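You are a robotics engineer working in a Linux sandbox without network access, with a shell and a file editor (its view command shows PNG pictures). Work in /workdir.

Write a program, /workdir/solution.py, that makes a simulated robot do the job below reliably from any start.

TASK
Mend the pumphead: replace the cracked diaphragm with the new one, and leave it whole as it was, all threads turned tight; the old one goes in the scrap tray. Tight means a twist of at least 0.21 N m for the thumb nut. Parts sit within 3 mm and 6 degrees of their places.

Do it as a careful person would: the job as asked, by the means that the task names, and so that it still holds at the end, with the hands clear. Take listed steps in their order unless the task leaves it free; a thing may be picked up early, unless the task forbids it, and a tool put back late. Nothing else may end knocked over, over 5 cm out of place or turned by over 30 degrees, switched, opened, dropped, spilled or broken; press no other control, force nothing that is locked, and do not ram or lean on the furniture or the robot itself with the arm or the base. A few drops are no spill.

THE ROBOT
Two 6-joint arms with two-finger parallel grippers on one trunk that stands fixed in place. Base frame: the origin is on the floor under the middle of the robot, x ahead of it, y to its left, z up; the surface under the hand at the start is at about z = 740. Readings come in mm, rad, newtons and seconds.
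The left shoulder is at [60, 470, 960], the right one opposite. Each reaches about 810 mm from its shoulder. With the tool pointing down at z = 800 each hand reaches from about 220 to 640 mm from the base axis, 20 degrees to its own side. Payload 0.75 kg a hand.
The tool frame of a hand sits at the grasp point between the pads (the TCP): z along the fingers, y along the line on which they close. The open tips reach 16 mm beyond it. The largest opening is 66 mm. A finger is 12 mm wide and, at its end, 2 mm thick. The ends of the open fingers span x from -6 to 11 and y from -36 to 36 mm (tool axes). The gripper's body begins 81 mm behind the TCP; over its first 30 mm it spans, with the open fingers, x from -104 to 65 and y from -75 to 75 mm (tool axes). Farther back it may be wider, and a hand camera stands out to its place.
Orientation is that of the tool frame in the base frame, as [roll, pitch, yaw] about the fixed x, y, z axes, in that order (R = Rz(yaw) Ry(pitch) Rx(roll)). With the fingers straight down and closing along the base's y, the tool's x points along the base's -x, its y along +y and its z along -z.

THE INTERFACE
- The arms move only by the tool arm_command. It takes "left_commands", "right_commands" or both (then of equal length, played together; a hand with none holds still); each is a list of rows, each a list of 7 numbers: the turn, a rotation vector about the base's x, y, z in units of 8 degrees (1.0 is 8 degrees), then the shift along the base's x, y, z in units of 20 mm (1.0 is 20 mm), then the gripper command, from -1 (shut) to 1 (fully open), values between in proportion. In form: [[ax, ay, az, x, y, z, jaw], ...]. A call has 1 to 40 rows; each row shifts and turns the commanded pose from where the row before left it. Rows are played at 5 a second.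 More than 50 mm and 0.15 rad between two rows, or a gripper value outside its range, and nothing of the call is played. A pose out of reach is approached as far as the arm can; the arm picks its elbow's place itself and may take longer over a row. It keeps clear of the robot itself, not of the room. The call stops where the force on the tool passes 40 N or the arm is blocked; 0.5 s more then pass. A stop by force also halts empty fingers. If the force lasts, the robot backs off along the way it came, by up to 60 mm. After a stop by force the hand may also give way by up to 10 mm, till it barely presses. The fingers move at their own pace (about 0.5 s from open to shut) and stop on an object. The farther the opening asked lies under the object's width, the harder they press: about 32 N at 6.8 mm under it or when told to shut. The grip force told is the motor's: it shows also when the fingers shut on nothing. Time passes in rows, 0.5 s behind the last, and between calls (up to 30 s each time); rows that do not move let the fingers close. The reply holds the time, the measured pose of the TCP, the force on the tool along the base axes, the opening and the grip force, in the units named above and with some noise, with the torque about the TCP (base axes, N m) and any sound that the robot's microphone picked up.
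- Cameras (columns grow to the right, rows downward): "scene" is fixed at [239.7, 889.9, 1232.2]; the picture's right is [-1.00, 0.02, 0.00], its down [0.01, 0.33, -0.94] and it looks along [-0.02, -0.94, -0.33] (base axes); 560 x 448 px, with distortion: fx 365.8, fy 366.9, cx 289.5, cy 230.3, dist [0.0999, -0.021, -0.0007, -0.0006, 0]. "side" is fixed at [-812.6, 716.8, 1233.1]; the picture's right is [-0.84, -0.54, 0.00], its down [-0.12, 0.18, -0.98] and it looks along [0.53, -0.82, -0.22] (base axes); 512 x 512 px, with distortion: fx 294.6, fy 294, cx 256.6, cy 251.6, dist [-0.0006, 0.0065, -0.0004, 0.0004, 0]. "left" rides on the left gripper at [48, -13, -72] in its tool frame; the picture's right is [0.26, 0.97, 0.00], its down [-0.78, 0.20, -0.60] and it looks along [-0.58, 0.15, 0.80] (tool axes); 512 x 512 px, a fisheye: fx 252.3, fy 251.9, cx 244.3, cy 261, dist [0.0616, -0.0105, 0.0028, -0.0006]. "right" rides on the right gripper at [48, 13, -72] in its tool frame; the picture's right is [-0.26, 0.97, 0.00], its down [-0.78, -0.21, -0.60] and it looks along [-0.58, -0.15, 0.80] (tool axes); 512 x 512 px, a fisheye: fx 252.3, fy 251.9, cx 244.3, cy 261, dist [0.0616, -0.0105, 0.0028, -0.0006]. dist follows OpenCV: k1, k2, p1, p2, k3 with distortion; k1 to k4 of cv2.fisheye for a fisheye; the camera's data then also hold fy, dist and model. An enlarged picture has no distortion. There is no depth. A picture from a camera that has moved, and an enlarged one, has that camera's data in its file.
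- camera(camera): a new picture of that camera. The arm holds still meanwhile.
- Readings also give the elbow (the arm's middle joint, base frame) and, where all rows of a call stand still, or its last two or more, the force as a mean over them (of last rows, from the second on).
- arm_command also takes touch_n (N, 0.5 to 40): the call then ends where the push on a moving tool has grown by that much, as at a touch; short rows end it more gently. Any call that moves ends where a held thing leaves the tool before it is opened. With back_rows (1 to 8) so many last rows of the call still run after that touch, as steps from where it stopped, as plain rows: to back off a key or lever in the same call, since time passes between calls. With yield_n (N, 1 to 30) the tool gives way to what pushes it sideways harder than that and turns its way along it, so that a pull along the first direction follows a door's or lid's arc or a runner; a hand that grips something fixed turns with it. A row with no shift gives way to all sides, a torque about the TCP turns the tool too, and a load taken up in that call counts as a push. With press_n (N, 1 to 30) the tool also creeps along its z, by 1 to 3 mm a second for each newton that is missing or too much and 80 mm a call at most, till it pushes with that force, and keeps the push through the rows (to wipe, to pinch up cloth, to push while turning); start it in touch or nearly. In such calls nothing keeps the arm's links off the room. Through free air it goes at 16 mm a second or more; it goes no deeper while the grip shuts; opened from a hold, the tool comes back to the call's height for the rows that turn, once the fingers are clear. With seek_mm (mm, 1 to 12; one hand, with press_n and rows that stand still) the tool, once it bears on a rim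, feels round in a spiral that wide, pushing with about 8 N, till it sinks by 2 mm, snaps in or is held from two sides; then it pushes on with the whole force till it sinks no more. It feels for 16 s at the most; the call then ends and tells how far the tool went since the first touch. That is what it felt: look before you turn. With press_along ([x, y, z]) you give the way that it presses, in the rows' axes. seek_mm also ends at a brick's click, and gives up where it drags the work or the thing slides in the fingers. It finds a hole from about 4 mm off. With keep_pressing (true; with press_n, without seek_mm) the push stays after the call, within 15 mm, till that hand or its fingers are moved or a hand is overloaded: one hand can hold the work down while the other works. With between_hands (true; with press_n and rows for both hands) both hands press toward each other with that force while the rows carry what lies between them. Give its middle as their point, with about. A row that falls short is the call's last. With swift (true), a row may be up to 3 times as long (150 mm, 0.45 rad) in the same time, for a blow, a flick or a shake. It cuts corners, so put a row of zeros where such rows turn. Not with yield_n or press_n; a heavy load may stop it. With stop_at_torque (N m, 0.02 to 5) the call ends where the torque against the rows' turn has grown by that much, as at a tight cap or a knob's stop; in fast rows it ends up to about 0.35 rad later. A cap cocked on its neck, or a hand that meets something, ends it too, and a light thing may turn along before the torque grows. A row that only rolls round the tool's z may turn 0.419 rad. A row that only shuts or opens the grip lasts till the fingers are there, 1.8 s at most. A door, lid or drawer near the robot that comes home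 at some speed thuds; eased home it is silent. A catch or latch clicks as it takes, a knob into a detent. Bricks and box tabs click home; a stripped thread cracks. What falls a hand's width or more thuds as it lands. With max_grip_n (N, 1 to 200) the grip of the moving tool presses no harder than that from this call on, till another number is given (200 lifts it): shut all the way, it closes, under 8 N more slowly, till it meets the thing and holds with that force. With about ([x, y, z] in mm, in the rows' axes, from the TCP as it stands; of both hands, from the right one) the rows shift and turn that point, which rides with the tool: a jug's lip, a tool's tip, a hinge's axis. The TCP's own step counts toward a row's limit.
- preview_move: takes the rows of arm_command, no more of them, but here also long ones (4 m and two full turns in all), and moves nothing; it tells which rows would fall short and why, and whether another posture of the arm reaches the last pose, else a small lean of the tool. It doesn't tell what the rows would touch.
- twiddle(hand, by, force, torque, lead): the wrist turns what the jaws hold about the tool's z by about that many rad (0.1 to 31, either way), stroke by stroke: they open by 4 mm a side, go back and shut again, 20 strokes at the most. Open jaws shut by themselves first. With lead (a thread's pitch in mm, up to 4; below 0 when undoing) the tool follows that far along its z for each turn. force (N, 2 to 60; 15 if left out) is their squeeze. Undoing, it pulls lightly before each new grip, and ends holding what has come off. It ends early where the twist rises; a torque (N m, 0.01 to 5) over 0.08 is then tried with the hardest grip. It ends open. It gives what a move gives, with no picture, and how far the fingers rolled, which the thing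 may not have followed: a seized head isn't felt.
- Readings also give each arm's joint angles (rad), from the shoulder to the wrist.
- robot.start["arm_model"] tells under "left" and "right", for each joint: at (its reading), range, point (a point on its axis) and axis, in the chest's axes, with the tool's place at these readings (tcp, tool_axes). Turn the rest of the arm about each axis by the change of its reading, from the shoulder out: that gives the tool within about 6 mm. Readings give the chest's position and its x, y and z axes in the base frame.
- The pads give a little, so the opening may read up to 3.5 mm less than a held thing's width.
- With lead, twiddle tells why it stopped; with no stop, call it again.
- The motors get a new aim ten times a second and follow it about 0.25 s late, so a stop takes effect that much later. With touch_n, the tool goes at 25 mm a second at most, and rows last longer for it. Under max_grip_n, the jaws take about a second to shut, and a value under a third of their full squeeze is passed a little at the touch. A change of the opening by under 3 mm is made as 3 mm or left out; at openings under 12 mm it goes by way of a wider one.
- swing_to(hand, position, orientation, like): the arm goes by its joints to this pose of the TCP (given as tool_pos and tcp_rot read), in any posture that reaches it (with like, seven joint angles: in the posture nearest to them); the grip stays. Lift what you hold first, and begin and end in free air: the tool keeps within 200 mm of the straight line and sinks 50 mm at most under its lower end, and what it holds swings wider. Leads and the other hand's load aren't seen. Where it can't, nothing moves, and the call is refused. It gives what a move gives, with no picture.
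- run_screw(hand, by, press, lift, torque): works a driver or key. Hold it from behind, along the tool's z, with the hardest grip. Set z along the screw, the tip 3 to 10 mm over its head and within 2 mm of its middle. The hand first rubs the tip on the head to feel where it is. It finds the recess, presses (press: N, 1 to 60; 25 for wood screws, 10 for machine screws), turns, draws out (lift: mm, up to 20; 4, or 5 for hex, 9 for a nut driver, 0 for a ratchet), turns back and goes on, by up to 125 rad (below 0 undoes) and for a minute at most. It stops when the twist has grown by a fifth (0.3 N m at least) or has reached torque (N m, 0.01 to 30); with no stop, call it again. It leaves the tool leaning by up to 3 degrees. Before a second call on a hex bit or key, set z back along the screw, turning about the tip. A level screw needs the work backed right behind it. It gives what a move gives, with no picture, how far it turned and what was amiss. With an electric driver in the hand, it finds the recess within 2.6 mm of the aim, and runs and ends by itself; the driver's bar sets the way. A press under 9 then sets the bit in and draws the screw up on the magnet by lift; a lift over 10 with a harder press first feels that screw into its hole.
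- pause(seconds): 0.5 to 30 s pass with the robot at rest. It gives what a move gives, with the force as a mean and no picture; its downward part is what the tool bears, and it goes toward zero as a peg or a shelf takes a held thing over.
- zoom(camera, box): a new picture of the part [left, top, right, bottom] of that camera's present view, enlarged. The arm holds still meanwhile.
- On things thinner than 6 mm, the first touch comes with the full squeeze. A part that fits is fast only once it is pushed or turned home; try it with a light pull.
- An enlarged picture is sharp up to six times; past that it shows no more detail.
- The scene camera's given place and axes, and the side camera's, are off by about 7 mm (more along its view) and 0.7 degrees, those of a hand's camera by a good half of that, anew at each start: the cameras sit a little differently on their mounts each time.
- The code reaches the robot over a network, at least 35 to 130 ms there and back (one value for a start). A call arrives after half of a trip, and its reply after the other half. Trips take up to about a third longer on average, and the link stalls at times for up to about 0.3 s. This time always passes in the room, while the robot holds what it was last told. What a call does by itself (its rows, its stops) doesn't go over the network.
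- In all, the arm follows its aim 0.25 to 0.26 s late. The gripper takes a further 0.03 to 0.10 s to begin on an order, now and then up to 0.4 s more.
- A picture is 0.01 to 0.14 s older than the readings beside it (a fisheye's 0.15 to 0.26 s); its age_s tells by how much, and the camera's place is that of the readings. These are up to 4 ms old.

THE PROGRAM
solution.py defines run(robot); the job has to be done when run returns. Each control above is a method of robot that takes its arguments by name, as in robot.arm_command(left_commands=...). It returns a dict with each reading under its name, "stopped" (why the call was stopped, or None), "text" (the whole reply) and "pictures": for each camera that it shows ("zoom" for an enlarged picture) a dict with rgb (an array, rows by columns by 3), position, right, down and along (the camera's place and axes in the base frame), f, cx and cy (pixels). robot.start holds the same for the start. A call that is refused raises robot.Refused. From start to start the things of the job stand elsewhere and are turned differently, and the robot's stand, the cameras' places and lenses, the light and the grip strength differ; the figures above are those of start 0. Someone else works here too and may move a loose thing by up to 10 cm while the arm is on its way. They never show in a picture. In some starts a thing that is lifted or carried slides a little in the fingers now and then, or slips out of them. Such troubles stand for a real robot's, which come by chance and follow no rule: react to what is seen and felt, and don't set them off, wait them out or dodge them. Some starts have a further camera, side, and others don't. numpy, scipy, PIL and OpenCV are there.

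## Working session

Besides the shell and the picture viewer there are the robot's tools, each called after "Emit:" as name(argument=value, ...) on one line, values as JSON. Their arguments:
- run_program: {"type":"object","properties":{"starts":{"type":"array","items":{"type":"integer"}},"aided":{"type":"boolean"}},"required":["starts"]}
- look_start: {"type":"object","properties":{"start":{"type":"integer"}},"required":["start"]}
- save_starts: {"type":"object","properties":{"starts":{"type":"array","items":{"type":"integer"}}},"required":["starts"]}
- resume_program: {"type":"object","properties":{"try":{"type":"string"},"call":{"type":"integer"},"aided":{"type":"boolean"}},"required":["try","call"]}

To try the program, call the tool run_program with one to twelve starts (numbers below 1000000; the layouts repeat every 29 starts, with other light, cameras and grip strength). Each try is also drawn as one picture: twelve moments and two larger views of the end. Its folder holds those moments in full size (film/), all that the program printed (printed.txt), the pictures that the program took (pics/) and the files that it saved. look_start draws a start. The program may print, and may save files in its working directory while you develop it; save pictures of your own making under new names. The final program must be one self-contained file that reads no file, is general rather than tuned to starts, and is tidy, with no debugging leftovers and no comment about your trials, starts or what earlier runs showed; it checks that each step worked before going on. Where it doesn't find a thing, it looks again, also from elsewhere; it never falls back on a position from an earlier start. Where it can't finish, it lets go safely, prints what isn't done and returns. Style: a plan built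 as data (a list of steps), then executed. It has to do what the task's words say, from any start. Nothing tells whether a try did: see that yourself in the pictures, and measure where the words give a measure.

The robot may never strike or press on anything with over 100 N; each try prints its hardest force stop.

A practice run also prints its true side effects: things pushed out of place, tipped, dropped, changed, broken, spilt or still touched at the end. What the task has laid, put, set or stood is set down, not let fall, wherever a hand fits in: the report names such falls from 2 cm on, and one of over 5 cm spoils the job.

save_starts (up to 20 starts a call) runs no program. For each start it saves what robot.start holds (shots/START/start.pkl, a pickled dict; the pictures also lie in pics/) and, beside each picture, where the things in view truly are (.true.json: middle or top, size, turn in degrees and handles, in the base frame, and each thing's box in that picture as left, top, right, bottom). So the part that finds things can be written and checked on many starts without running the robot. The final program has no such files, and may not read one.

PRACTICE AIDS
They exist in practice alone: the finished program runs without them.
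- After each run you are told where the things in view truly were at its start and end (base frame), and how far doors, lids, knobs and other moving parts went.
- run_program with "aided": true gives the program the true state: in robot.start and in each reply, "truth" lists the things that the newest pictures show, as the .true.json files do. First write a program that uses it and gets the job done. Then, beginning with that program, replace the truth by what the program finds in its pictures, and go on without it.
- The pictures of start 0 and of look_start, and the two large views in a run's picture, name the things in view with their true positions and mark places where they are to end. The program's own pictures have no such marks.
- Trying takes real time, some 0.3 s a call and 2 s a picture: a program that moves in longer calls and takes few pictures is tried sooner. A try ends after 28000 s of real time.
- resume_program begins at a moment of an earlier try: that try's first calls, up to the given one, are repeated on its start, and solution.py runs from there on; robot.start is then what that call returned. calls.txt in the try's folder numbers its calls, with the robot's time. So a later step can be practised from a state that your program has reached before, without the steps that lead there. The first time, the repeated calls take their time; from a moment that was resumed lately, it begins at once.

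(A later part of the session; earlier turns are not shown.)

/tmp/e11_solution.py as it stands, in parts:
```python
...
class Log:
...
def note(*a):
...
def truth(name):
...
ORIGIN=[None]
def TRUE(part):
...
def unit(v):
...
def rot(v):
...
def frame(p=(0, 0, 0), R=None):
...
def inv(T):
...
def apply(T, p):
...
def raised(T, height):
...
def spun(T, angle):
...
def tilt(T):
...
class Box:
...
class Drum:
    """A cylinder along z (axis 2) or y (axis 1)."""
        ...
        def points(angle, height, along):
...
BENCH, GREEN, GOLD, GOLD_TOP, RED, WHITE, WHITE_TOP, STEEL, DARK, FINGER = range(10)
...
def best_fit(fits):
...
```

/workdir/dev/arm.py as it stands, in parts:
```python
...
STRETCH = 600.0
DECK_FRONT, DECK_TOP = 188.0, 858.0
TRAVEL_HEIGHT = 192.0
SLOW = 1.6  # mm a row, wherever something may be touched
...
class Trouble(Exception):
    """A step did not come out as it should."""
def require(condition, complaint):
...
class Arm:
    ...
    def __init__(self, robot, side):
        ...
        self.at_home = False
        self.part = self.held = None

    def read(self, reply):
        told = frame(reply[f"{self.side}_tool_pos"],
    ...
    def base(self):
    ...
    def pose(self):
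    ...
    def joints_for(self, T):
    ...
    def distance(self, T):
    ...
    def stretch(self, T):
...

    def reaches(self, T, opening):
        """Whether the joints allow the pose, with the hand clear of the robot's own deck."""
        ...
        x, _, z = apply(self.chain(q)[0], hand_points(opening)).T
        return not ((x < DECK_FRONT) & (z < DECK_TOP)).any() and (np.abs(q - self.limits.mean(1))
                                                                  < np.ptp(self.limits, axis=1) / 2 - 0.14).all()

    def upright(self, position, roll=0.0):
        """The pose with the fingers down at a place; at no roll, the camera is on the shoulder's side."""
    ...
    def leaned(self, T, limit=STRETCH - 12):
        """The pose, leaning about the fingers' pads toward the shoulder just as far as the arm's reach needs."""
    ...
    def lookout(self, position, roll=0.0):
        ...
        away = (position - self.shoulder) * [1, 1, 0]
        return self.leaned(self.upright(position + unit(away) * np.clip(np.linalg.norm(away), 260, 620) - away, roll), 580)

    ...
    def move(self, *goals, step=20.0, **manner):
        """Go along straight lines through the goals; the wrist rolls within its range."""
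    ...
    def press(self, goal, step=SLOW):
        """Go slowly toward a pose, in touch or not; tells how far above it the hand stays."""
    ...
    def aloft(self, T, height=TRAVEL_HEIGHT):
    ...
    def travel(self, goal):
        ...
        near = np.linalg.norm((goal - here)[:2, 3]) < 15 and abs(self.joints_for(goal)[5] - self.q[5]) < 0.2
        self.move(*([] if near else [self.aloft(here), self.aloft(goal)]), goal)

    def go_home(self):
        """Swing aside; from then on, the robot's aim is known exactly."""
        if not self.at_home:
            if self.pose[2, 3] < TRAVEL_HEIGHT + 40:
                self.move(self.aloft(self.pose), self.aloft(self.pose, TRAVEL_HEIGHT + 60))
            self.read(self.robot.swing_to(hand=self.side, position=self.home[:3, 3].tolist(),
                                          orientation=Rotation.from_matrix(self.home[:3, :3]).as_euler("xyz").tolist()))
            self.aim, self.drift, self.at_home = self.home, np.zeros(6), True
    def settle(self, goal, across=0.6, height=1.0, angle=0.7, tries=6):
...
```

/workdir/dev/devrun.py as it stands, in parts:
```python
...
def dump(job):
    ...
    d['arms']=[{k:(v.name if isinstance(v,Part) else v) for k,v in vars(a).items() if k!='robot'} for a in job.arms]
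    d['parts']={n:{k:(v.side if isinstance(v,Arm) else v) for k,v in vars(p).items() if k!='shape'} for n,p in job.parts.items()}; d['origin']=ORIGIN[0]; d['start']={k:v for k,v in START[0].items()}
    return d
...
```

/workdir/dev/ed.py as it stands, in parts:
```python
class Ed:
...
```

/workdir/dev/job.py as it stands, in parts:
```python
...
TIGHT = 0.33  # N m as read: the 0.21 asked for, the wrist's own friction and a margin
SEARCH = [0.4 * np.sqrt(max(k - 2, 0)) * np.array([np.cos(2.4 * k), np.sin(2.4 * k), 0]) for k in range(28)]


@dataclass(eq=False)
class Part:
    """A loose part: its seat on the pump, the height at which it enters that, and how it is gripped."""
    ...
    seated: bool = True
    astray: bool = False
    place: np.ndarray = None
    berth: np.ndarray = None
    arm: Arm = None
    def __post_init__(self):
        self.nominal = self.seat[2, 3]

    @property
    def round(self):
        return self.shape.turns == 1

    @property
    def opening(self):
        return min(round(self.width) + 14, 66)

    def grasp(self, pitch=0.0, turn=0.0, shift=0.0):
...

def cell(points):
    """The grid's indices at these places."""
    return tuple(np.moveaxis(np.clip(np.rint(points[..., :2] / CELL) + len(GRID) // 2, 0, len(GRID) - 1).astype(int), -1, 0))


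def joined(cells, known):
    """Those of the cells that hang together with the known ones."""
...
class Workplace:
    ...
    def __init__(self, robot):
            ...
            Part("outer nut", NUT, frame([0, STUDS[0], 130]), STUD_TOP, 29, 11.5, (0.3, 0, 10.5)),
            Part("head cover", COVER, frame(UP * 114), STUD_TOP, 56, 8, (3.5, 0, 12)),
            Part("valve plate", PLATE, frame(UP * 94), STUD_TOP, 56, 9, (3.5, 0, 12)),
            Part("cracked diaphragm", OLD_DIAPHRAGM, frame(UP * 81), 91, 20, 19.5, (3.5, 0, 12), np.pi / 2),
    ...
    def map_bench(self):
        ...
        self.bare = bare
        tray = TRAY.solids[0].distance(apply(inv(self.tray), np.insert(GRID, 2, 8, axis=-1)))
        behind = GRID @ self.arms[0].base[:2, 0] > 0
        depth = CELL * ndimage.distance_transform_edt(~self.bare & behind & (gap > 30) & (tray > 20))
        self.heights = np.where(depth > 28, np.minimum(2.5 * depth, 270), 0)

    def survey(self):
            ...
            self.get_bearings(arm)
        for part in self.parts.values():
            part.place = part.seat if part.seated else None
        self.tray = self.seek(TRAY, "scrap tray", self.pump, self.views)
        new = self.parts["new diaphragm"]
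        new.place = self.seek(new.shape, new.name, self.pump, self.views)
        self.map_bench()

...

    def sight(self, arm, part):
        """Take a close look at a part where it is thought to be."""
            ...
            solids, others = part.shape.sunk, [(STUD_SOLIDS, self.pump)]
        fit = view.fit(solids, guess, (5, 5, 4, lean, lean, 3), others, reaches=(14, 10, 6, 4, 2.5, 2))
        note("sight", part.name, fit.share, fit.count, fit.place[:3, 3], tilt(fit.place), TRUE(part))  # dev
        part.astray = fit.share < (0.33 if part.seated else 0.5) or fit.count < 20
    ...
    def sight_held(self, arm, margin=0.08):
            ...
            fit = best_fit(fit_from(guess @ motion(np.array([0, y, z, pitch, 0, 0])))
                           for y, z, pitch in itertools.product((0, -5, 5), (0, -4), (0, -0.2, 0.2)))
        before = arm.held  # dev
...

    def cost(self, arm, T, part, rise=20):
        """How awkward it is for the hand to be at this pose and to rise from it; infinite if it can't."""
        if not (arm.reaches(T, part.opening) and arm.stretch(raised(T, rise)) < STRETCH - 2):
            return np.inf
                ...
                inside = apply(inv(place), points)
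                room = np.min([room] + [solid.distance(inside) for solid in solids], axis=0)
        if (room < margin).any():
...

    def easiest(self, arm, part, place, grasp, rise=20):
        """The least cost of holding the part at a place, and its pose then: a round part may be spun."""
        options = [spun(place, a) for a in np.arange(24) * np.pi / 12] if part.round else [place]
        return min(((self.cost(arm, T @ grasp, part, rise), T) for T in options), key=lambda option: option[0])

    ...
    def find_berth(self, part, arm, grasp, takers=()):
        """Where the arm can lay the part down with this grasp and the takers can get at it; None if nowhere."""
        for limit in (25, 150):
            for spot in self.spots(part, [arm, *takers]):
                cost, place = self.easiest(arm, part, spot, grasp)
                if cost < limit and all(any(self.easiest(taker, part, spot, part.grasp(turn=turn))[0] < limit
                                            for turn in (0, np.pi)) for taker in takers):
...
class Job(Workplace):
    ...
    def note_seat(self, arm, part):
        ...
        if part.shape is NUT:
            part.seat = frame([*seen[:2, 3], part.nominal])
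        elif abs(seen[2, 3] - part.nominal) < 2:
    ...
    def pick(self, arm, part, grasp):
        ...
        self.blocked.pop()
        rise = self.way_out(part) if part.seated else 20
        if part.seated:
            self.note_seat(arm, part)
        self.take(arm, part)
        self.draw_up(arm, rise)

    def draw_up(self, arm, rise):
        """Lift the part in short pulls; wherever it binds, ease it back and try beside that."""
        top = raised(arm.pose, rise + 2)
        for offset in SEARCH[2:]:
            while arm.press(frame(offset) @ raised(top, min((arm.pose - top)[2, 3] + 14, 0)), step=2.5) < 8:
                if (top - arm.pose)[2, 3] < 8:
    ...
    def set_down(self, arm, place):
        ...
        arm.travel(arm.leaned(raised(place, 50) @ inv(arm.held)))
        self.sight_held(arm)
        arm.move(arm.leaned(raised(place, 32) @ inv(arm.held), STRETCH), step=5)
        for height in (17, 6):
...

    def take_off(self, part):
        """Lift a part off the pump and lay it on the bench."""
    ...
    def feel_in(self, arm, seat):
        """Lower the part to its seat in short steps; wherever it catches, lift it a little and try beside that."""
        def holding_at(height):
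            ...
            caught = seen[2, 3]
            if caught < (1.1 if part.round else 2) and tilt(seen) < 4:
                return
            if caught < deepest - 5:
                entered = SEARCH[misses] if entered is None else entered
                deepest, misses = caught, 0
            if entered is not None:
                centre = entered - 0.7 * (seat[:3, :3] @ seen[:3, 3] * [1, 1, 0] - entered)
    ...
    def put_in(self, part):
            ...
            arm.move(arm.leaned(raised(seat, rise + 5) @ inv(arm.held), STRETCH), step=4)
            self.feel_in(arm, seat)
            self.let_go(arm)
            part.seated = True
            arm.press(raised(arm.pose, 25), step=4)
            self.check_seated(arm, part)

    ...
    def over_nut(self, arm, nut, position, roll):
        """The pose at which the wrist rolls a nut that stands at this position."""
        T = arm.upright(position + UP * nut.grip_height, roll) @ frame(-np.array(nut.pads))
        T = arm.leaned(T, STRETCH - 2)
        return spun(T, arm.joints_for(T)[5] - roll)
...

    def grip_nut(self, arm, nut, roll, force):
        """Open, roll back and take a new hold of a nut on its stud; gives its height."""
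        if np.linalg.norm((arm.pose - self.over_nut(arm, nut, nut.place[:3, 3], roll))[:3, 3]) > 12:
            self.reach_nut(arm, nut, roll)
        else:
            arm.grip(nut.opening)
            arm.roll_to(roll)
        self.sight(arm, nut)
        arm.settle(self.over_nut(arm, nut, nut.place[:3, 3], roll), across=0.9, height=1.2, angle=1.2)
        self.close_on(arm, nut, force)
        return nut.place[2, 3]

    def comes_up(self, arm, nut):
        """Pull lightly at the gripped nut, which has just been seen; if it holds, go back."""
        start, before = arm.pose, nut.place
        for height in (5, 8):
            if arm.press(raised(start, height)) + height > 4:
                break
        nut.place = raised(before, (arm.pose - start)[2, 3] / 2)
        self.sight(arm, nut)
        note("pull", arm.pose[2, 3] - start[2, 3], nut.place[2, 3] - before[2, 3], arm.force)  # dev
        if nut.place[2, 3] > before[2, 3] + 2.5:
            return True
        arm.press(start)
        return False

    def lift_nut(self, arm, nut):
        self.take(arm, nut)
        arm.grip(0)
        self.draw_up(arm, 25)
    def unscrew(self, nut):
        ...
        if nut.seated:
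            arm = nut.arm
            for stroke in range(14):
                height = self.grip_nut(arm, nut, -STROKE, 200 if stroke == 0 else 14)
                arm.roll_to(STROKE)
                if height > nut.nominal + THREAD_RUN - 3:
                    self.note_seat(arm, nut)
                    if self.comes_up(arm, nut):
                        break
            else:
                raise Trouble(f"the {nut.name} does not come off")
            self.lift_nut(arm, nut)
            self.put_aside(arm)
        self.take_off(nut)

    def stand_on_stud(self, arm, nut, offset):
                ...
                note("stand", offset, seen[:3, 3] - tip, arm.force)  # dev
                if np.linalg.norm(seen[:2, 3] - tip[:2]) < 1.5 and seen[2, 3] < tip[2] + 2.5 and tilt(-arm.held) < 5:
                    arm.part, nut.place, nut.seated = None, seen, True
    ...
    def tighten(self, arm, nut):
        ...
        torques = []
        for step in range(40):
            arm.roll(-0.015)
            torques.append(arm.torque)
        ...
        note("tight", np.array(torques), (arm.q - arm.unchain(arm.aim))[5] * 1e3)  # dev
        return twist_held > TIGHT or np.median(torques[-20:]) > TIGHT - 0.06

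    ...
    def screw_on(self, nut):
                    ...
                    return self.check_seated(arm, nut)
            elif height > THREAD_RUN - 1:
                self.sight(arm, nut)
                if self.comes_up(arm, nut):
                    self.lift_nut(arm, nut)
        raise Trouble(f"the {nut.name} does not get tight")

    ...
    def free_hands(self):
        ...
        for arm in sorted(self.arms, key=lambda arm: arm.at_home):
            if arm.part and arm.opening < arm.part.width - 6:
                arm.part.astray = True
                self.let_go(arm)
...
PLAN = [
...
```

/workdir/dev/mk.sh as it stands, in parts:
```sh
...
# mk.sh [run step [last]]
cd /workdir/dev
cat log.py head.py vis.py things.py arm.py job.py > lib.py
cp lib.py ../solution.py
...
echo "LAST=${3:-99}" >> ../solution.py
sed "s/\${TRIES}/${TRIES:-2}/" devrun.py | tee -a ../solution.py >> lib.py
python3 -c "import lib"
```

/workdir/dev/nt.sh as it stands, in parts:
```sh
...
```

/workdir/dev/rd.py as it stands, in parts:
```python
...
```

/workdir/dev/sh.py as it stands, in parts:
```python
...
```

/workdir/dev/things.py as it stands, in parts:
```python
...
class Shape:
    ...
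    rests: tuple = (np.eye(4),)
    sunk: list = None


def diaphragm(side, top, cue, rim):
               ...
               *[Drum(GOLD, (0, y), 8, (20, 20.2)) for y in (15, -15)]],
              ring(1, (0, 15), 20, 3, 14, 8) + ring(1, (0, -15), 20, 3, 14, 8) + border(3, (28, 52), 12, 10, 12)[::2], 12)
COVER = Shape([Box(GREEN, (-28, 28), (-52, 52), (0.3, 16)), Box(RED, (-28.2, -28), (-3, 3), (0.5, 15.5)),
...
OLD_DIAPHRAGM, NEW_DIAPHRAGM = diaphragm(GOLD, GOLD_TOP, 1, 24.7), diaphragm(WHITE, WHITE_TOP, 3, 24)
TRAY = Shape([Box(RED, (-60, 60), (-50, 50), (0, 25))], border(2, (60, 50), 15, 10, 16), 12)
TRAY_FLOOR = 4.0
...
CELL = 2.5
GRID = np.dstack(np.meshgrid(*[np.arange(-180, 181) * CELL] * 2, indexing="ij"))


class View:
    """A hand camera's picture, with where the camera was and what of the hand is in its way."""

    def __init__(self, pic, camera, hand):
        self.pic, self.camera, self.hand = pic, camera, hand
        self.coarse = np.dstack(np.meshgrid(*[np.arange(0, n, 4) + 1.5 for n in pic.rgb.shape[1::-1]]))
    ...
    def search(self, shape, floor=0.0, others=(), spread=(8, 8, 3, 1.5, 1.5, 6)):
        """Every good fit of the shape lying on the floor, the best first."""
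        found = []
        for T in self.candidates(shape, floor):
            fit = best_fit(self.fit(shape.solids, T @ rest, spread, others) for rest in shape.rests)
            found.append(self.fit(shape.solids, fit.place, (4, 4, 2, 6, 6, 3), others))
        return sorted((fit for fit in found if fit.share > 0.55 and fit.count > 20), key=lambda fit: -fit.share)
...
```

```bash
cd /workdir/dev; cat ed.py; cat > /tmp/p1.py <<'E'
import sys; sys.path.insert(0,'/workdir/dev')
from ed import Ed
with Ed('things.py') as e:
    e.rep("    sunk: list = None\n","    sunk: list = None\n    afar: list = None\n")
    e.rep("border(3, (28, 52), 12, 10, 12)[::2], 12)","""border(3, (28, 52), 12, 10, 12)[::2], 12,
              afar=[Box(STEEL, (-28, 28), (-52, 52), (0.1, 19.9), outline=False),
                    *[Box(WHITE_TOP, (-28, 28), (-52, 52), z) for z in ((0, 0.1), (19.9, 20))],
                    *[Drum(DARK, (0, side * y), radius, (-0.1, 20.1)) for y, radius in ((15, 9.5), (39, 4.5)) for side in (1, -1)]])""")
    e.rep('''indexing="ij"))

''','''indexing="ij"))


def cell(points):
    """The grid's indices at these places."""
    return tuple(np.moveaxis(np.clip(np.rint(points[..., :2] / CELL) + len(GRID) // 2, 0, len(GRID) - 1).astype(int), -1, 0))

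''')
    e.rep("""        found = []
        for T in self.candidates(shape, floor):
            fit = best_fit(self.fit(shape.solids, T @ rest, spread, others) for rest in shape.rests)
            found.append(self.fit(shape.solids, fit.place,""","""        found, solids = [], shape.afar or shape.solids
        for T in self.candidates(shape, floor):
            fit = best_fit(self.fit(solids, T @ rest, spread, others) for rest in shape.rests)
            found.append(self.fit(solids, fit.place,""")
with Ed('arm.py') as e:
    e.rep("        self.part = self.held = None\n","        self.part = self.held = None\n        self.headroom = np.full(GRID.shape[:2], TRAVEL_HEIGHT)\n")
    e.rep("""        return self.leaned(self.upright(position + unit(away) * np.clip(np.linalg.norm(away), 260, 620) - away, roll), 580)""",
"""        x, y, z = position = position + unit(away) * np.clip(np.linalg.norm(away), 260, 620) - away
        return self.leaned(self.upright([x, y, max(z, self.headroom[cell(position)])], roll), 580)""")
    e.rep("""        self.move(*([] if near else [self.aloft(here), self.aloft(goal)]), goal)""",
"""        height = self.headroom[cell(np.linspace(here[:3, 3], goal[:3, 3]))].max()
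        self.move(*([] if near else [self.aloft(here, height), self.aloft(goal, height)]), goal)""")
with Ed('job.py') as e:
    e.rep('''def cell(points):
    """The grid's indices at these places."""
    return tuple(np.moveaxis(np.clip(np.rint(points[..., :2] / CELL) + len(GRID) // 2, 0, len(GRID) - 1).astype(int), -1, 0))


''','')
    e.rep("""        tray = TRAY.solids[0].distance(apply(inv(self.tray), np.insert(GRID, 2, 8, axis=-1)))
        behind = GRID @ self.arms[0].base[:2, 0] > 0
        depth = CELL * ndimage.distance_transform_edt(~self.bare & behind & (gap > 30) & (tray > 20))
        self.heights = np.where(depth > 28, np.minimum(2.5 * depth, 270), 0)
""","""        unknown = ~bare & (GRID @ self.arms[0].base[:2, 0] > 0) & (gap > 30)
        if self.tray is not None:
            unknown &= TRAY.solids[0].distance(apply(inv(self.tray), np.insert(GRID, 2, 8, axis=-1))) > 20
        depth = CELL * ndimage.distance_transform_edt(unknown)
        self.heights = np.where(depth > 28, np.minimum(2.5 * depth, 270), 0)
        for arm in self.arms:
            arm.headroom = np.maximum(ndimage.maximum_filter(self.heights, 33) + 30, TRAVEL_HEIGHT)
""")
    e.rep("""            part.place = part.seat if part.seated else None
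""","""            part.place = part.seat if part.seated else None
        self.map_bench()
""")
    # spare room
    e.rep('''    def cost(self, arm, T, part, rise=20):
        """How awkward it is for the hand to be at this pose and to rise from it; infinite if it can't."""
        if not (arm.reaches(T, part.opening) and arm.stretch(raised(T, rise)) < STRETCH - 2):''','''    def cost(self, arm, T, part, rise=20, spare=0):
        """How awkward it is for the hand to be at this pose, with so many mm to spare, and to rise from it."""
        if not (arm.reaches(T, part.opening, spare) and arm.stretch(raised(T, rise)) < STRETCH - 2 - spare):''')
    e.rep("[solid.distance(inside) for solid in solids], axis=0)","[solid.distance(inside) - spare for solid in solids], axis=0)")
    e.rep("def easiest(self, arm, part, place, grasp, rise=20):","def easiest(self, arm, part, place, grasp, rise=20, spare=0):")
    e.rep("self.cost(arm, T @ grasp, part, rise), T)","self.cost(arm, T @ grasp, part, rise, spare), T)")
    e.rep("""        for limit in (25, 150):
            for spot in self.spots(part, [arm, *takers]):
                cost, place = self.easiest(arm, part, spot, grasp)
                if cost < limit and all(any(self.easiest(taker, part, spot, part.grasp(turn=turn))[0] < limit""",
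"""        for limit, spare in ((30, 4), (150, 4), (150, 0)):
            for spot in self.spots(part, [arm, *takers]):
                cost, place = self.easiest(arm, part, spot, grasp, spare=spare)
                if cost < limit and all(any(self.easiest(taker, part, spot, part.grasp(turn=turn), spare=spare)[0] < limit""")
    e.rep('STUD_TOP, 56, 8, (3.5, 0, 12))','STUD_TOP, 56, 7.2, (3.5, 0, 12))')
    e.rep('STUD_TOP, 56, 9, (3.5, 0, 12))','STUD_TOP, 56, 7.5, (3.5, 0, 12))')
    e.rep("""        rise = self.way_out(part) if part.seated else 20
        if part.seated:
            self.note_seat(arm, part)
        self.take(arm, part)
        self.draw_up(arm, rise)
""","""        if part.seated:
            self.note_seat(arm, part)
        origin, rise, put_back = part.place, *((self.way_out(part), self.feel_in) if part.seated else (20, self.set_down))
        self.take(arm, part)
        held = arm.held
        self.draw_up(arm, rise)
        if (arm.held - held)[2, 3] > 4:
            put_back(arm, origin)
            raise Trouble(f"the {part.name} slid toward the fingertips")
""")
    e.rep("""            if caught < (1.1 if part.round else 2) and tilt(seen) < 4:
                return
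""","""            if caught < (1.1 if part.round else 2) and tilt(seen) < 4:
                self.let_go(arm)
                part.seated = True
                arm.press(raised(arm.pose, 25), step=4)
                return
""")
    e.rep('''        """Lower the part to its seat in short steps; wherever it catches, lift it a little and try beside that."""''','''        """Lower the part to its seat in short steps and let go; wherever it catches, lift it and try beside that."""''')
    e.rep("""            self.feel_in(arm, seat)
            self.let_go(arm)
            part.seated = True
            arm.press(raised(arm.pose, 25), step=4)
""","""            self.feel_in(arm, seat)
""")
    e.rep('''        """The pose at which the wrist rolls a nut that stands at this position."""
        T = arm.upright(position + UP * nut.grip_height, roll) @ frame(-np.array(nut.pads))
        T = arm.leaned(T, STRETCH - 2)''','''        """The pose at which the wrist rolls a nut that stands here; some lean spares the arm a shaky full stretch."""
        T = arm.upright(position + UP * nut.grip_height, roll) @ frame(-np.array(nut.pads))
        T = arm.leaned(T, np.interp(arm.stretch(T), (577, 622), (577, STRETCH - 3)))''')
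    e.fn('grip_nut','''    def grip_nut(self, arm, nut, roll, force):
        """Open, roll back and take a new hold of a nut on its stud; gives how high it stands over its seat."""
        arm.grip(nut.opening)
        if np.linalg.norm((arm.pose - self.over_nut(arm, nut, nut.place[:3, 3], roll))[:3, 3] * [2, 2, 1]) > 16:
            self.reach_nut(arm, nut, roll)
        else:
            arm.roll_to(roll)
        self.sight(arm, nut)
        arm.settle(self.over_nut(arm, nut, nut.place[:3, 3], roll), across=0.9, height=1.2, angle=1.2, tries=8)
        self.close_on(arm, nut, force)
        return nut.place[2, 3] - nut.nominal
''')
    e.fn('comes_up','''    def comes_up(self, arm, nut):
        """Pull lightly at the gripped nut; if it is off the thread, lift it away."""
        self.sight(arm, nut)
        start, before = arm.pose, nut.place
        for height in (4, 6, 8):
            if arm.press(raised(start, height)) + height > 3.8:
                break
        nut.place = raised(before, (arm.pose - start)[2, 3] / 2)
        self.sight(arm, nut)
        note("pull", arm.pose[2, 3] - start[2, 3], nut.place[2, 3] - before[2, 3], arm.force)  # dev
        if nut.place[2, 3] < min(before[2, 3], nut.nominal + THREAD_RUN) + 2.5:
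            return False
        self.take(arm, nut)
        arm.grip(0)
        self.draw_up(arm, 25)
        return True
''')
    e.fn('lift_nut','')
    e.rep("""                if height > nut.nominal + THREAD_RUN - 3:
                    self.note_seat(arm, nut)
                    if self.comes_up(arm, nut):
                        break
            else:
                raise Trouble(f"the {nut.name} does not come off")
            self.lift_nut(arm, nut)
            self.put_aside(arm)
""","""                if height < THREAD_RUN - 2.5:
                    self.note_seat(arm, nut)
                elif self.comes_up(arm, nut):
                    break
            require(arm.part, f"the {nut.name} does not come off")
            self.put_aside(arm, [arm])
""")
    e.rep("""            part.seat = frame([*seen[:2, 3], part.nominal])""","""            part.seat = frame([*(0.6 * part.seat + 0.4 * seen)[:2, 3], part.nominal])""")
    e.rep("""            self.sight_held(arm)
            require(tilt(-arm.held) < 4 and abs(arm.held[0, 3]) < 3, f"the {nut.name} sits badly in the fingers")""",
"""            require(tilt(self.sight_held(arm)) < 12 and abs(apply(arm.held, UP * nut.grip_height)[0]) < 3,
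                    f"the {nut.name} sits badly in the fingers")""")
    e.rep("seen[2, 3] < tip[2] + 2.5 and tilt(-arm.held) < 5:","seen[2, 3] < tip[2] + 2.5 and tilt(seen) < 8:")
    e.rep("""        for step in range(40):
            arm.roll(-0.015)""","""        for step in range(30):
            arm.roll(-0.028)""")
    e.rep("np.median(torques[-20:])","np.median(torques[-15:])")
    e.rep("""        arm = nut.arm
        for offset in SEARCH[2:]:
            if nut.seated:
                self.grip_nut(arm, nut, STROKE, 8)
            else:
                self.stand_on_stud(arm, nut, offset)
""","""        arm, strokes = nut.arm, 0
        for offset in SEARCH[2:]:
            strokes = strokes + 1 if nut.seated else 0
            if nut.seated:
                self.grip_nut(arm, nut, STROKE, 8)
            else:
                self.stand_on_stud(arm, nut, offset)
""")
    e.rep("""            elif height > THREAD_RUN - 1:
                self.sight(arm, nut)
                if self.comes_up(arm, nut):
                    self.lift_nut(arm, nut)
""","""            elif height > THREAD_RUN - 1.5 and strokes % 4 == 0:
                self.comes_up(arm, nut)
""")
with Ed('arm.py') as e:
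    e.rep("def reaches(self, T, opening):","def reaches(self, T, opening, spare=0):")
    e.rep("((x < DECK_FRONT) &","((x < DECK_FRONT + spare) &")
E
python3 /tmp/p1.py && ./mk.sh && grep -n -A3 "return True" job.py | sed -n 1,60p | head -0; cat > t45.py <<'E'
from mp import *
ims=[]
for r in sys.argv[1:]:
    job=job_of(r,6); h=np.maximum(ndimage.maximum_filter(job.heights,33)+30,192)
    print(r,[int(h[cell(np.linspace(np.zeros(3),T[:3,3]))].max()) for T in [p.place for p in job.parts.values()]+[job.tray]+[a.base@a.home for a in job.arms]])
    im=draw(job).copy(); im[(h>192)[::-1,::-1][70:290]]+=40; ims.append(im)
tile(ims,3,480)
E
python3 t45.py 024_start{7,9,10,11,15,20} 023_start{2,4,6}
```

```text
class Ed:
    def __init__(s,f): s.f=f; s.s=open(f).read()
    def __enter__(s): return s
    def __exit__(s,t,*a):
        if t is None: open(s.f,'w').write(s.s)
    def rep(s,a,b,n=1):
        assert s.s.count(a)>=1,a
        if n: assert s.s.count(a)==n,(a,s.s.count(a))
        s.s=s.s.replace(a,b)
    def fn(s,name,text):
        "replace a def (method or function) by text"
        import re
        m=list(re.finditer(r'^( *)def '+name+r'\(',s.s,re.M)); assert len(m)==1,(name,len(m)); m=m[0]
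        e=re.compile(r'\n+(?= {0,%d}\S)'%len(m.group(1))).search(s.s,m.end()); end=e.start() if e else len(s.s.rstrip())
        s.s=s.s[:m.start()]+text.strip('\n')+s.s[end:] if text else s.s[:m.start()].rstrip('\n')+s.s[end:]
024_start7 [192, 192, 192, 192, 192, 192, 192, 192, 192]
024_start9 [192, 192, 192, 192, 192, 192, 192, 192, 192]
024_start10 [192, 192, 192, 192, 192, 192, 192, 192, 192]
024_start11 [192, 192, 192, 192, 192, 192, 192, 192, 192]
024_start15 [192, 192, 192, 192, 192, 192, 192, 192, 192]
024_start20 [192, 192, 192, 192, 192, 192, 192, 192, 192]
023_start2 [192, 192, 192, 192, 192, 192, 192, 192, 192]
023_start4 [192, 192, 192, 192, 192, 192, 192, 192, 192]
023_start6 [192, 192, 192, 192, 192, 192, 192, 192, 192]
```

View /tmp/m.png

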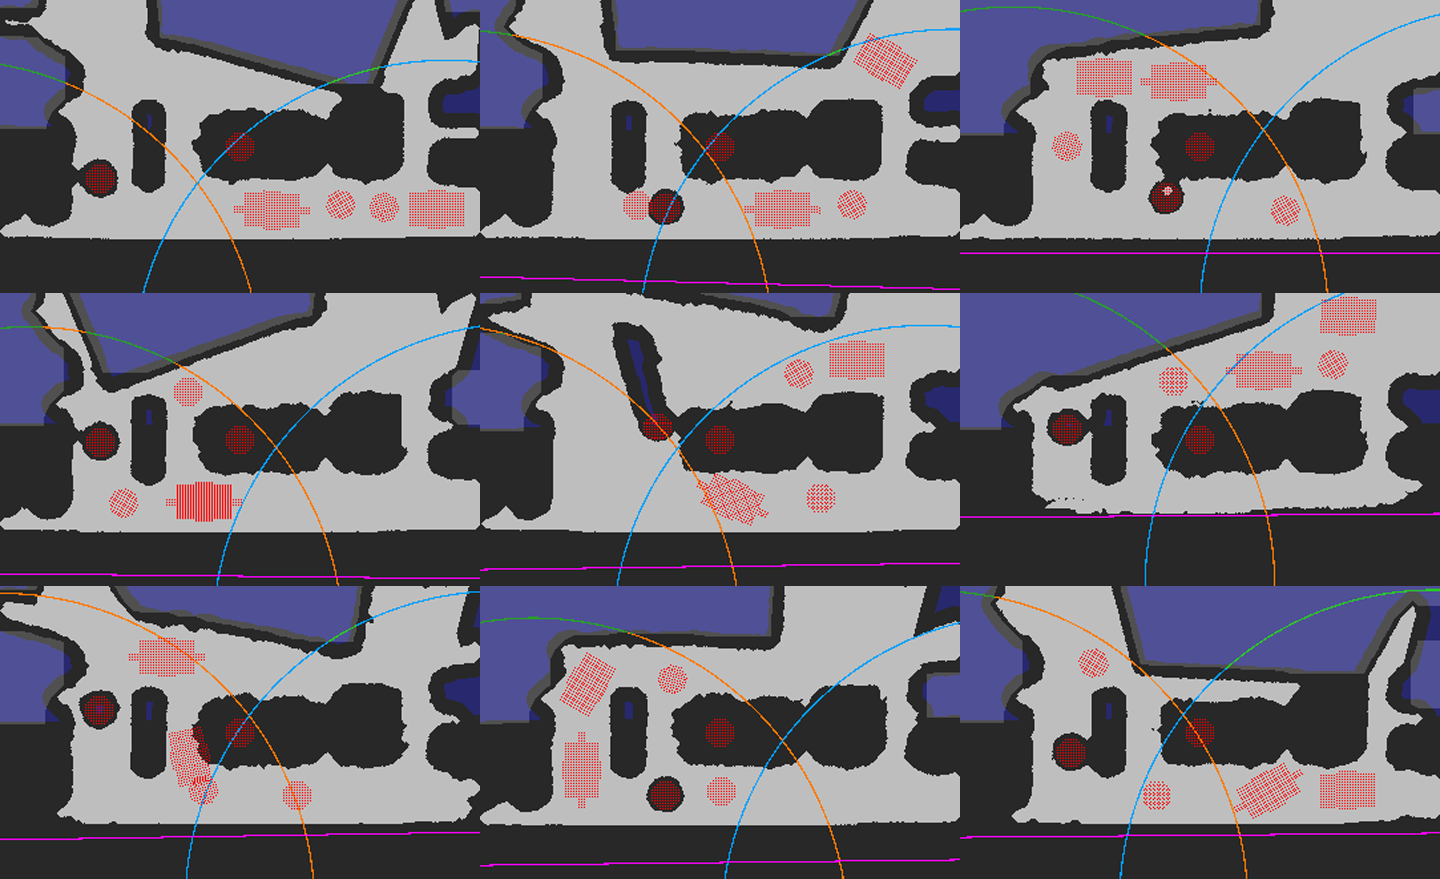

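```bash
cd /workdir/dev; W=150 ./nt.sh 024_start9 328 384 | sed -E 's/(t[0-9]+) \[.*/\1/' | grep -v "^ line"; python3 rd.py 024_start9 340 372 left | grep -v pau| cut -c1-110; python3 sh.py 024_start15 m 293 296 $(grep -E "sight head cover" ../runs/024_start15/notes.txt | awk '$1>480 && $1<515{print $1}' | head -1)
```

```text
328 sight outer nut 0.66 57 [1.26 38.85 137.3 ] 0.05 true [1 39 146] y91 t0
331 sight outer nut 0.74 64 [1.73 39.06 138.09] 0.13 true [1 39 146] y91 t0
335 sight outer nut 0.74 62 [2.03 38.68 137.62] 0.26 true [1 39 146] y91 t0
345 sight outer nut 0.09 6 [1.49 40.53 138.5 ] 0.02 true [-1 46 148] y6 t3
<run_path>.Trouble: the outer nut is not where it was
346 >> arm_command {'max_grip_n': 200} None ['heard: thud']
354 check pump 0.7 446 [1.15 1.11 -1.18 0.58 0.25 -0.21]
359 at seat? outer nut 0.07 6 [2.24 37.96 139.68] 0.96 true [-112 156 8] y2 t0
362 seen outer nut 0.8 48 [-105.24 -243.44 0.02] 2.29
365 seen outer nut 0.9 88 [363.84 29.2 -1.28] 5.49
368 again outer nut 0.61 43 [301.74 -19.92 -0.34] 2.76
368 seen outer nut 0.6 57 [335.91 93.71 -1.03] 3.88
371 seen outer nut 0.82 80 [394.02 -91.7 0.22] 5.79
376 seen outer nut 0.62 58 [364.77 -6.98 -1. ] 2.84
381 seen outer nut 0.97 86 [-111.65 157.61 -3.34] 0.27
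384 again outer nut 0.85 62 [-110.95 155.29 -3.18] 0.74
384 === STEP 4 lift off head cover 768 32
384 choose head cover 7.43 ('right', np.float64(7.000000000000024), np.float64(0.8121135842551284))
340 arm 570.0 3  [431.6, 11.5, 906.8] -2.8 w 43.0 0.0 F [5.7, -6.6, 1.6] [0.17, 0.07, 0.02]
341 arm 571.2 3  [430.3, 12.2, 902.0] -2.8 w 43.0 0.0 F [7.4, -8.6, 2.0] [0.11, 0.09, -0.01]
342 arm 572.5 3 200 [430.1, 12.4, 900.4] -2.8 w 29.0 32.4 F [6.5, -7.4, -0.4] [0.06, 0.07, 0.01]
343 arm 576.3 16  [430.8, 13.1, 902.7] 2.793 w 28.1 33.0 F [8.8, -9.0, 3.1] [0.11, 0.09, -0.02]
346 arm 578.8 3 200 [430.8, 12.0, 912.1] 2.793 w 40.0 0.1 F [-8.0, 9.3, -1.4] [-0.09, -0.17, 0.03]
347 arm 581.8 12  [430.1, 13.6, 934.7] 2.794 w 40.0 0.0 F [8.7, -9.2, 1.0] [0.14, 0.1, 0.0]
348 arm 583.5 6  [429.1, 16.0, 995.5] 2.794 w 40.0 0.3 F [8.3, -9.0, 3.1] [0.13, 0.15, -0.03]
349 swi 586.3 0  [330.1, 398.6, 1024.7] 0.003 w 40.0 0.1 F [4.5, -1.8, 1.6] [0.0, 0.2, 0.02]
350 arm 587.5 0  [330.0, 398.7, 1024.6] 0.003 w 40.0 0.1 F [4.1, -1.3, 2.1] [0.0, 0.18, 0.04]
351 swi 588.2 0  [329.9, 398.8, 1024.5] 0.002 w 40.0 0.0 F [4.6, -1.8, 1.5] [0.01, 0.18, 0.02]
352 arm 593.6 0  [329.6, 399.0, 1024.4] 0.002 w 40.0 0.1 F [4.1, -1.8, 1.1] [-0.03, 0.12, 0.05]
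355 swi 598.7 0  [329.2, 399.5, 1024.4] 0.002 w 40.0 0.0 F [2.3, 0.1, 0.8] [0.0, 0.07, 0.01]
356 arm 604.3 25  [429.6, 13.3, 940.1] 0.0 w 40.0 0.1 F [-1.7, 1.4, 0.0] [0.1, 0.0, 0.02]
357 arm 605.7 3 200 [430.3, 12.5, 941.2] 0.0 w 66.0 0.0 F [3.7, -3.6, 2.1] [0.12, 0.13, -0.01]
360 arm 608.1 3  [429.8, 13.2, 938.3] -0.002 w 66.0 0.1 F [-5.1, 3.8, -2.5] [-0.16, -0.09, 0.03]
363 arm 614.3 21  [429.2, 13.2, 936.3] 2.201 w 66.0 0.1 F [1.6, -2.6, 0.4] [0.05, 0.11, -0.04]
366 arm 620.6 21  [580.4, 139.9, 937.4] -0.003 w 66.0 0.1 F [-4.2, 3.2, -1.0] [-0.01, 0.03, -0.01]
369 arm 624.9 12  [434.0, 137.6, 934.9] -0.003 w 66.0 0.1 F [6.5, -4.5, 0.5] [0.02, 0.12, -0.02]
372 arm 628.3 7  [433.3, 138.3, 996.7] 0.002 w 66.0 0.1 F [-3.7, 3.8, -3.0] [-0.05, -0.17, 0.04]
```

View /tmp/m.png

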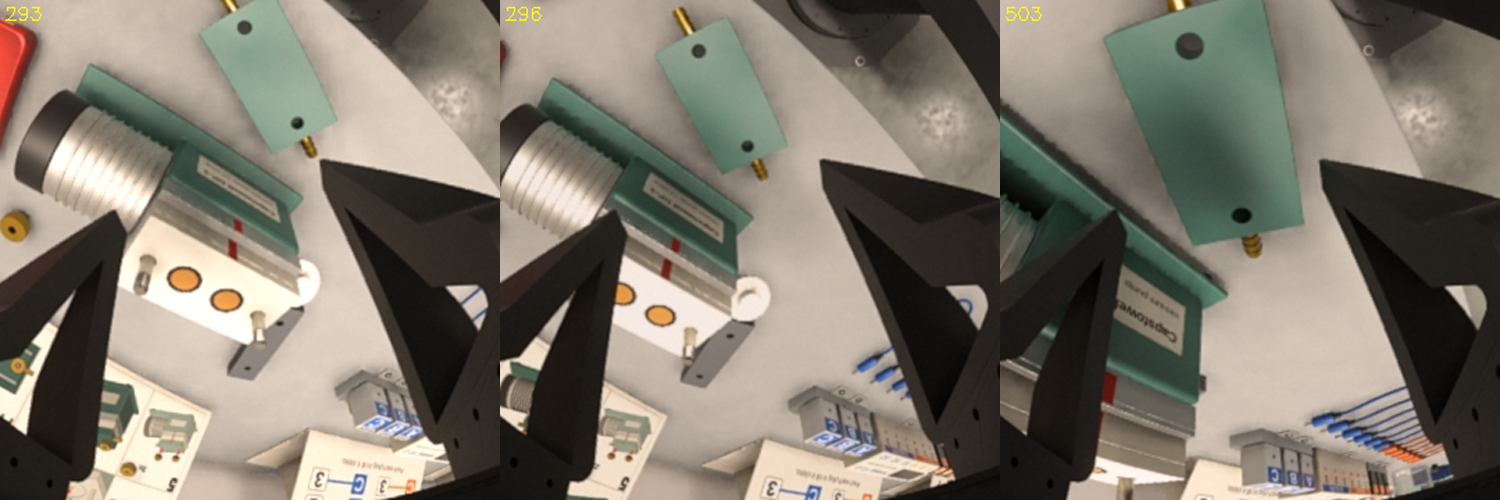

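```bash
cd /workdir/dev; cat > /tmp/p2.py <<'E'
import sys; sys.path.insert(0,'/workdir/dev')
from ed import Ed
with Ed('things.py') as e:
    e.rep('''TRAY = Shape(''','''UPTURNED_NUT = Shape([Drum(GOLD, (0, 0), 14.6, (0, 10.7)), Drum(GOLD_TOP, (0, 0), 14.6, (10.7, 10.8)),
                      Drum(GOLD, (0, 0), 9, (10.8, 16.9)), Drum(GOLD_TOP, (0, 0), 9, (16.9, 17))], NUT.contrasts)
UPTURNED_OLD, UPTURNED_NEW = (Shape([Drum(paint, (0, 0), 10, (0, 12)), Drum(paint, (0, 0), 24, (12, 15))], shape.contrasts)
                              for paint, shape in ((GOLD, OLD_DIAPHRAGM), (WHITE, NEW_DIAPHRAGM)))
TRAY = Shape(''')
with Ed('job.py') as e:
    e.rep('''@dataclass(eq=False)
class Part:''','''# A part's height, and what it is like when it lies upside down: its shape, and how wide and how high it is gripped.
UPTURNED = {NUT: (17, UPTURNED_NUT, 29, 8), COVER: (16, COVER, 56, 7.2), PLATE: (20, PLATE, 56, 7.5),
            OLD_DIAPHRAGM: (25, UPTURNED_OLD, 48, 12), NEW_DIAPHRAGM: (25, UPTURNED_NEW, 48, 12)}


@dataclass(eq=False)
class Part:''')
    e.rep("    astray: bool = False\n","    astray: bool = False\n    upturned: bool = False\n")
    e.rep('''        self.nominal = self.seat[2, 3]
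''','''        self.nominal = self.seat[2, 3]
        self.height, *self.other_side = UPTURNED[self.shape]

    def turn_over(self):
        """Describe the part from its other side; gives the new frame's pose in the old one."""
        this_side = self.shape, self.width, self.grip_height
        (self.shape, self.width, self.grip_height), self.other_side = self.other_side, this_side
        self.upturned = not self.upturned
        return frame(UP * self.height, rot([np.pi, 0, 0]))
''')
    e.fn('comes_up','''    def comes_up(self, arm, nut):
        """Pull lightly at the gripped nut; if it is off the thread, lift it away."""
        start = arm.pose
        arm.grip(0, 14)
        self.take(arm, nut)
        for height in (4, 6, 8):
            if arm.press(raised(start, height)) + height > 3.8:
                break
        seen = self.sight_held(arm, -1)
        off = (seen - self.pump @ nut.seat)[:3, 3]
        note("pull", arm.pose[2, 3] - start[2, 3], off, arm.force)  # dev
        if off[2] < THREAD_RUN + 2 and np.hypot(*off[:2]) < 2.5:
            arm.part, nut.place, nut.seated = None, seen, True
            return False
        self.draw_up(arm, 20)
        arm.grip(0)
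        return True
''')
    e.rep("for y, z, pitch in itertools.product((0, -5, 5), (0, -4), (0, -0.2, 0.2)))","for y, z, pitch in itertools.product((0, -5, 5), (0, -4, -8, 4), (0, -0.2, 0.2)))")
    e.rep("""            for stroke in range(14):
                height = self.grip_nut(arm, nut, -STROKE, 200 if stroke == 0 else 14)""","""            for _ in range(14):
                height = self.grip_nut(arm, nut, -STROKE, 200 if nut.place[2, 3] < nut.nominal + 1 else 14)""")
    e.rep("    def sight(self, arm, part):","    def sight(self, arm, part, holder=None):")
    e.rep("""        fit = view.fit(solids, guess, (5, 5, 4, lean, lean, 3), others, reaches=(14, 10, 6, 4, 2.5, 2))
""","""        if holder:
            others = [(fingers(holder.opening)[1:], guess @ inv(holder.held))]
        shifts = np.vstack([np.zeros(3), 6 * np.eye(3), -6 * np.eye(3)])[:7 if holder else 1]
        fit = best_fit(view.fit(solids, frame(shift) @ guess, (5, 5, 4, lean, lean, 3), others,
                                reaches=(14, 10, 6, 4, 2.5, 2), either_way=bool(holder)) for shift in shifts)
""")
    e.rep('''    def take_off(self, part):''','''    def meeting(self, giver, taker):
        """Where the giver can hold its part out, and the grasp with which the taker gets it from the other side."""
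        part, options = giver.part, []
        held_out = frame(apply(giver.base, MEETING), rot(unit(np.cross(UP, taker.shoulder - giver.shoulder)) * np.pi / 2))
        pads = apply(inv(giver.held), part.pads)[1]
        grasps = ([part.grasp(turn=turn) for turn in (-np.pi / 2, np.pi / 2)] if part.round else
                  [part.grasp(0, turn, pads + gap) for turn in (0, np.pi) for gap in (-24, 24) if abs(pads + gap) < 30])
        for angle, grasp in itertools.product(np.arange(12) * np.pi / 6, grasps):
            place = spun(held_out, angle)
            if giver.reaches(place @ inv(giver.held), 66) and taker.reaches(place @ grasp, 66):
                rolls = [arm.joints_for(place @ T)[5] for arm, T in ((giver, inv(giver.held)), (taker, grasp))]
                options.append((2 * max(np.abs(rolls).max() - 2.3, 0) - (place @ grasp)[2, 0], place, grasp))
        require(options, "the hands can't meet")
        return min(options, key=lambda option: option[0])[1:]

    def turn_over(self, part):
        """Pick the part up, pass it to the other hand, which takes it from the other side, and lay it down."""
        giver = self.fetch(part, self.arms, None)
        taker = self.arms[giver is self.arms[0]]
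        giver.go_home()
        giver.held = giver.held @ part.turn_over()
        try:
            place, grasp = self.meeting(giver, taker)
            giver.move(place @ inv(giver.held))
            part.place = giver.pose @ giver.held
            taker.grip(min(part.opening + 10, 66))
            taker.move(part.place @ grasp @ frame(UP * -90))
            for gap in (45, 25, 16):
                taker.move(part.place @ grasp @ frame(UP * -gap), step=5)
                self.sight(taker, part, giver)
            for gap in (16, 0):
                taker.move(part.place @ grasp @ frame(UP * -gap), step=SLOW)
                taker.settle(part.place @ grasp @ frame(UP * -gap), across=1, height=1, angle=1.5)
            self.close_on(taker, part)
        except self.troubles:
            giver.held = giver.held @ part.turn_over()
            raise
        self.take(taker, part)
        giver.part = None
        giver.grip(66)
        self.sight_held(self.use(taker), -1)
        taker.go_home()
        self.put_aside(taker, [taker])

    def take_off(self, part):''')
    e.rep("SEARCH = [","MEETING = (340, 0, 1050)  # where the hands meet, in the base frame\nSEARCH = [")
    e.rep("""            if arm.part and arm.opening < arm.part.width - 6:
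""","""            for part in self.parts.values():
                if part.shape is NUT and part.seated and arm.jaw == -1 and abs(arm.opening - part.width) < 4:
                    if np.linalg.norm((arm.pose - part.place)[:2, 3]) < 20:
                        self.comes_up(arm, part)
            if arm.part and arm.opening < arm.part.width - 6:
""")
with Ed('things.py') as e:
    e.rep("@dataclass\nclass Shape","@dataclass(eq=False)\nclass Shape")
with Ed('arm.py') as e:
    e.rep("""        if not self.at_home:
""","""        if not self.at_home:
            if tilt(-self.pose) > 70:
                self.move(self.pose @ frame(UP * -70), step=5, free=False)
                self.move(self.base @ self.home)
""")
with Ed('devrun.py') as e:
    e.rep("if k!='shape'}","if k not in('shape','other_side')}")
E
python3 /tmp/p2.py && ./mk.sh; cat > e12.py <<'E'
def run(robot):
    robot=Log(robot); ORIGIN[0]=np.r_[truth('head cover')[0][0][:2],740]
    job=Job(robot); job.survey(); job.share_out()
    def photo(part):
        for off,roll,h in ((0,0,192),(60,1.5,192),(-60,-1.5,192)):
            job.look_over(frame([0,off,0])@part.place,roll,h); note('PHOTO',part.name,part.upturned,TRUE(part))
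    def twice(part):
        for k in range(2):
            try:
                job.turn_over(part); photo(part)
            except job.troubles as t:
                note(traceback.format_exc(-4)); print(part.name,k,t); job.free_hands()
    P=list(job.parts.values())
    twice(P[5])
    for k in (2,3,4,5):
        if not carry_out(job,PLAN[k]): return
        if k>2: twice(P[k-2])
E
./mke.sh e12.py; cat > t46.py <<'E'
from mp import *
job=job_of('024_start11',6)
for name in ('outer nut','head cover'):
  for g in (0,1):
    p=job.parts[name]; a=job.arms[g]; b=job.arms[1-g]; a.part=p; a.held=inv(p.grasp())@p.turn_over()
    place,grasp=job.meeting(a,b); print(name,a.joints_for(place@inv(a.held)),b.joints_for(place@grasp),b.joints_for(place@grasp@frame(UP*-90)),(place@grasp)[:3,0],(place@grasp)[:3,2]); p.turn_over()
E
python3 t46.py
```

```text
outer nut [0.77 0.29 1.93 2.16 1.01 2.26] [ 0.75  0.25  2.    2.07  1.02 -0.79] [ 0.53  0.11  2.2   1.93  1.2  -0.79] [0.01 0.   1.  ] [-0.01  1.    0.  ]
outer nut [0.75 0.31 1.9  2.06 1.   0.77] [0.71 0.29 1.93 2.11 1.05 0.69] [0.5  0.15 2.15 1.98 1.23 0.69] [-0.01 -0.    1.  ] [ 0.01 -1.    0.  ]
head cover [0.77 0.3  1.93 2.16 1.01 0.68] [ 0.74  0.2   1.97  2.04  0.99 -0.85] [ 0.53  0.06  2.18  1.9   1.17 -0.87] [0.01 0.   1.  ] [-0.01  1.    0.  ]
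head cover [ 0.76  0.31  1.9   2.07  1.   -0.79] [0.71 0.25 1.91 2.07 1.02 0.76] [0.5  0.1  2.12 1.95 1.2  0.76] [-0.01 -0.    1.  ] [ 0.01 -1.    0.  ]
```

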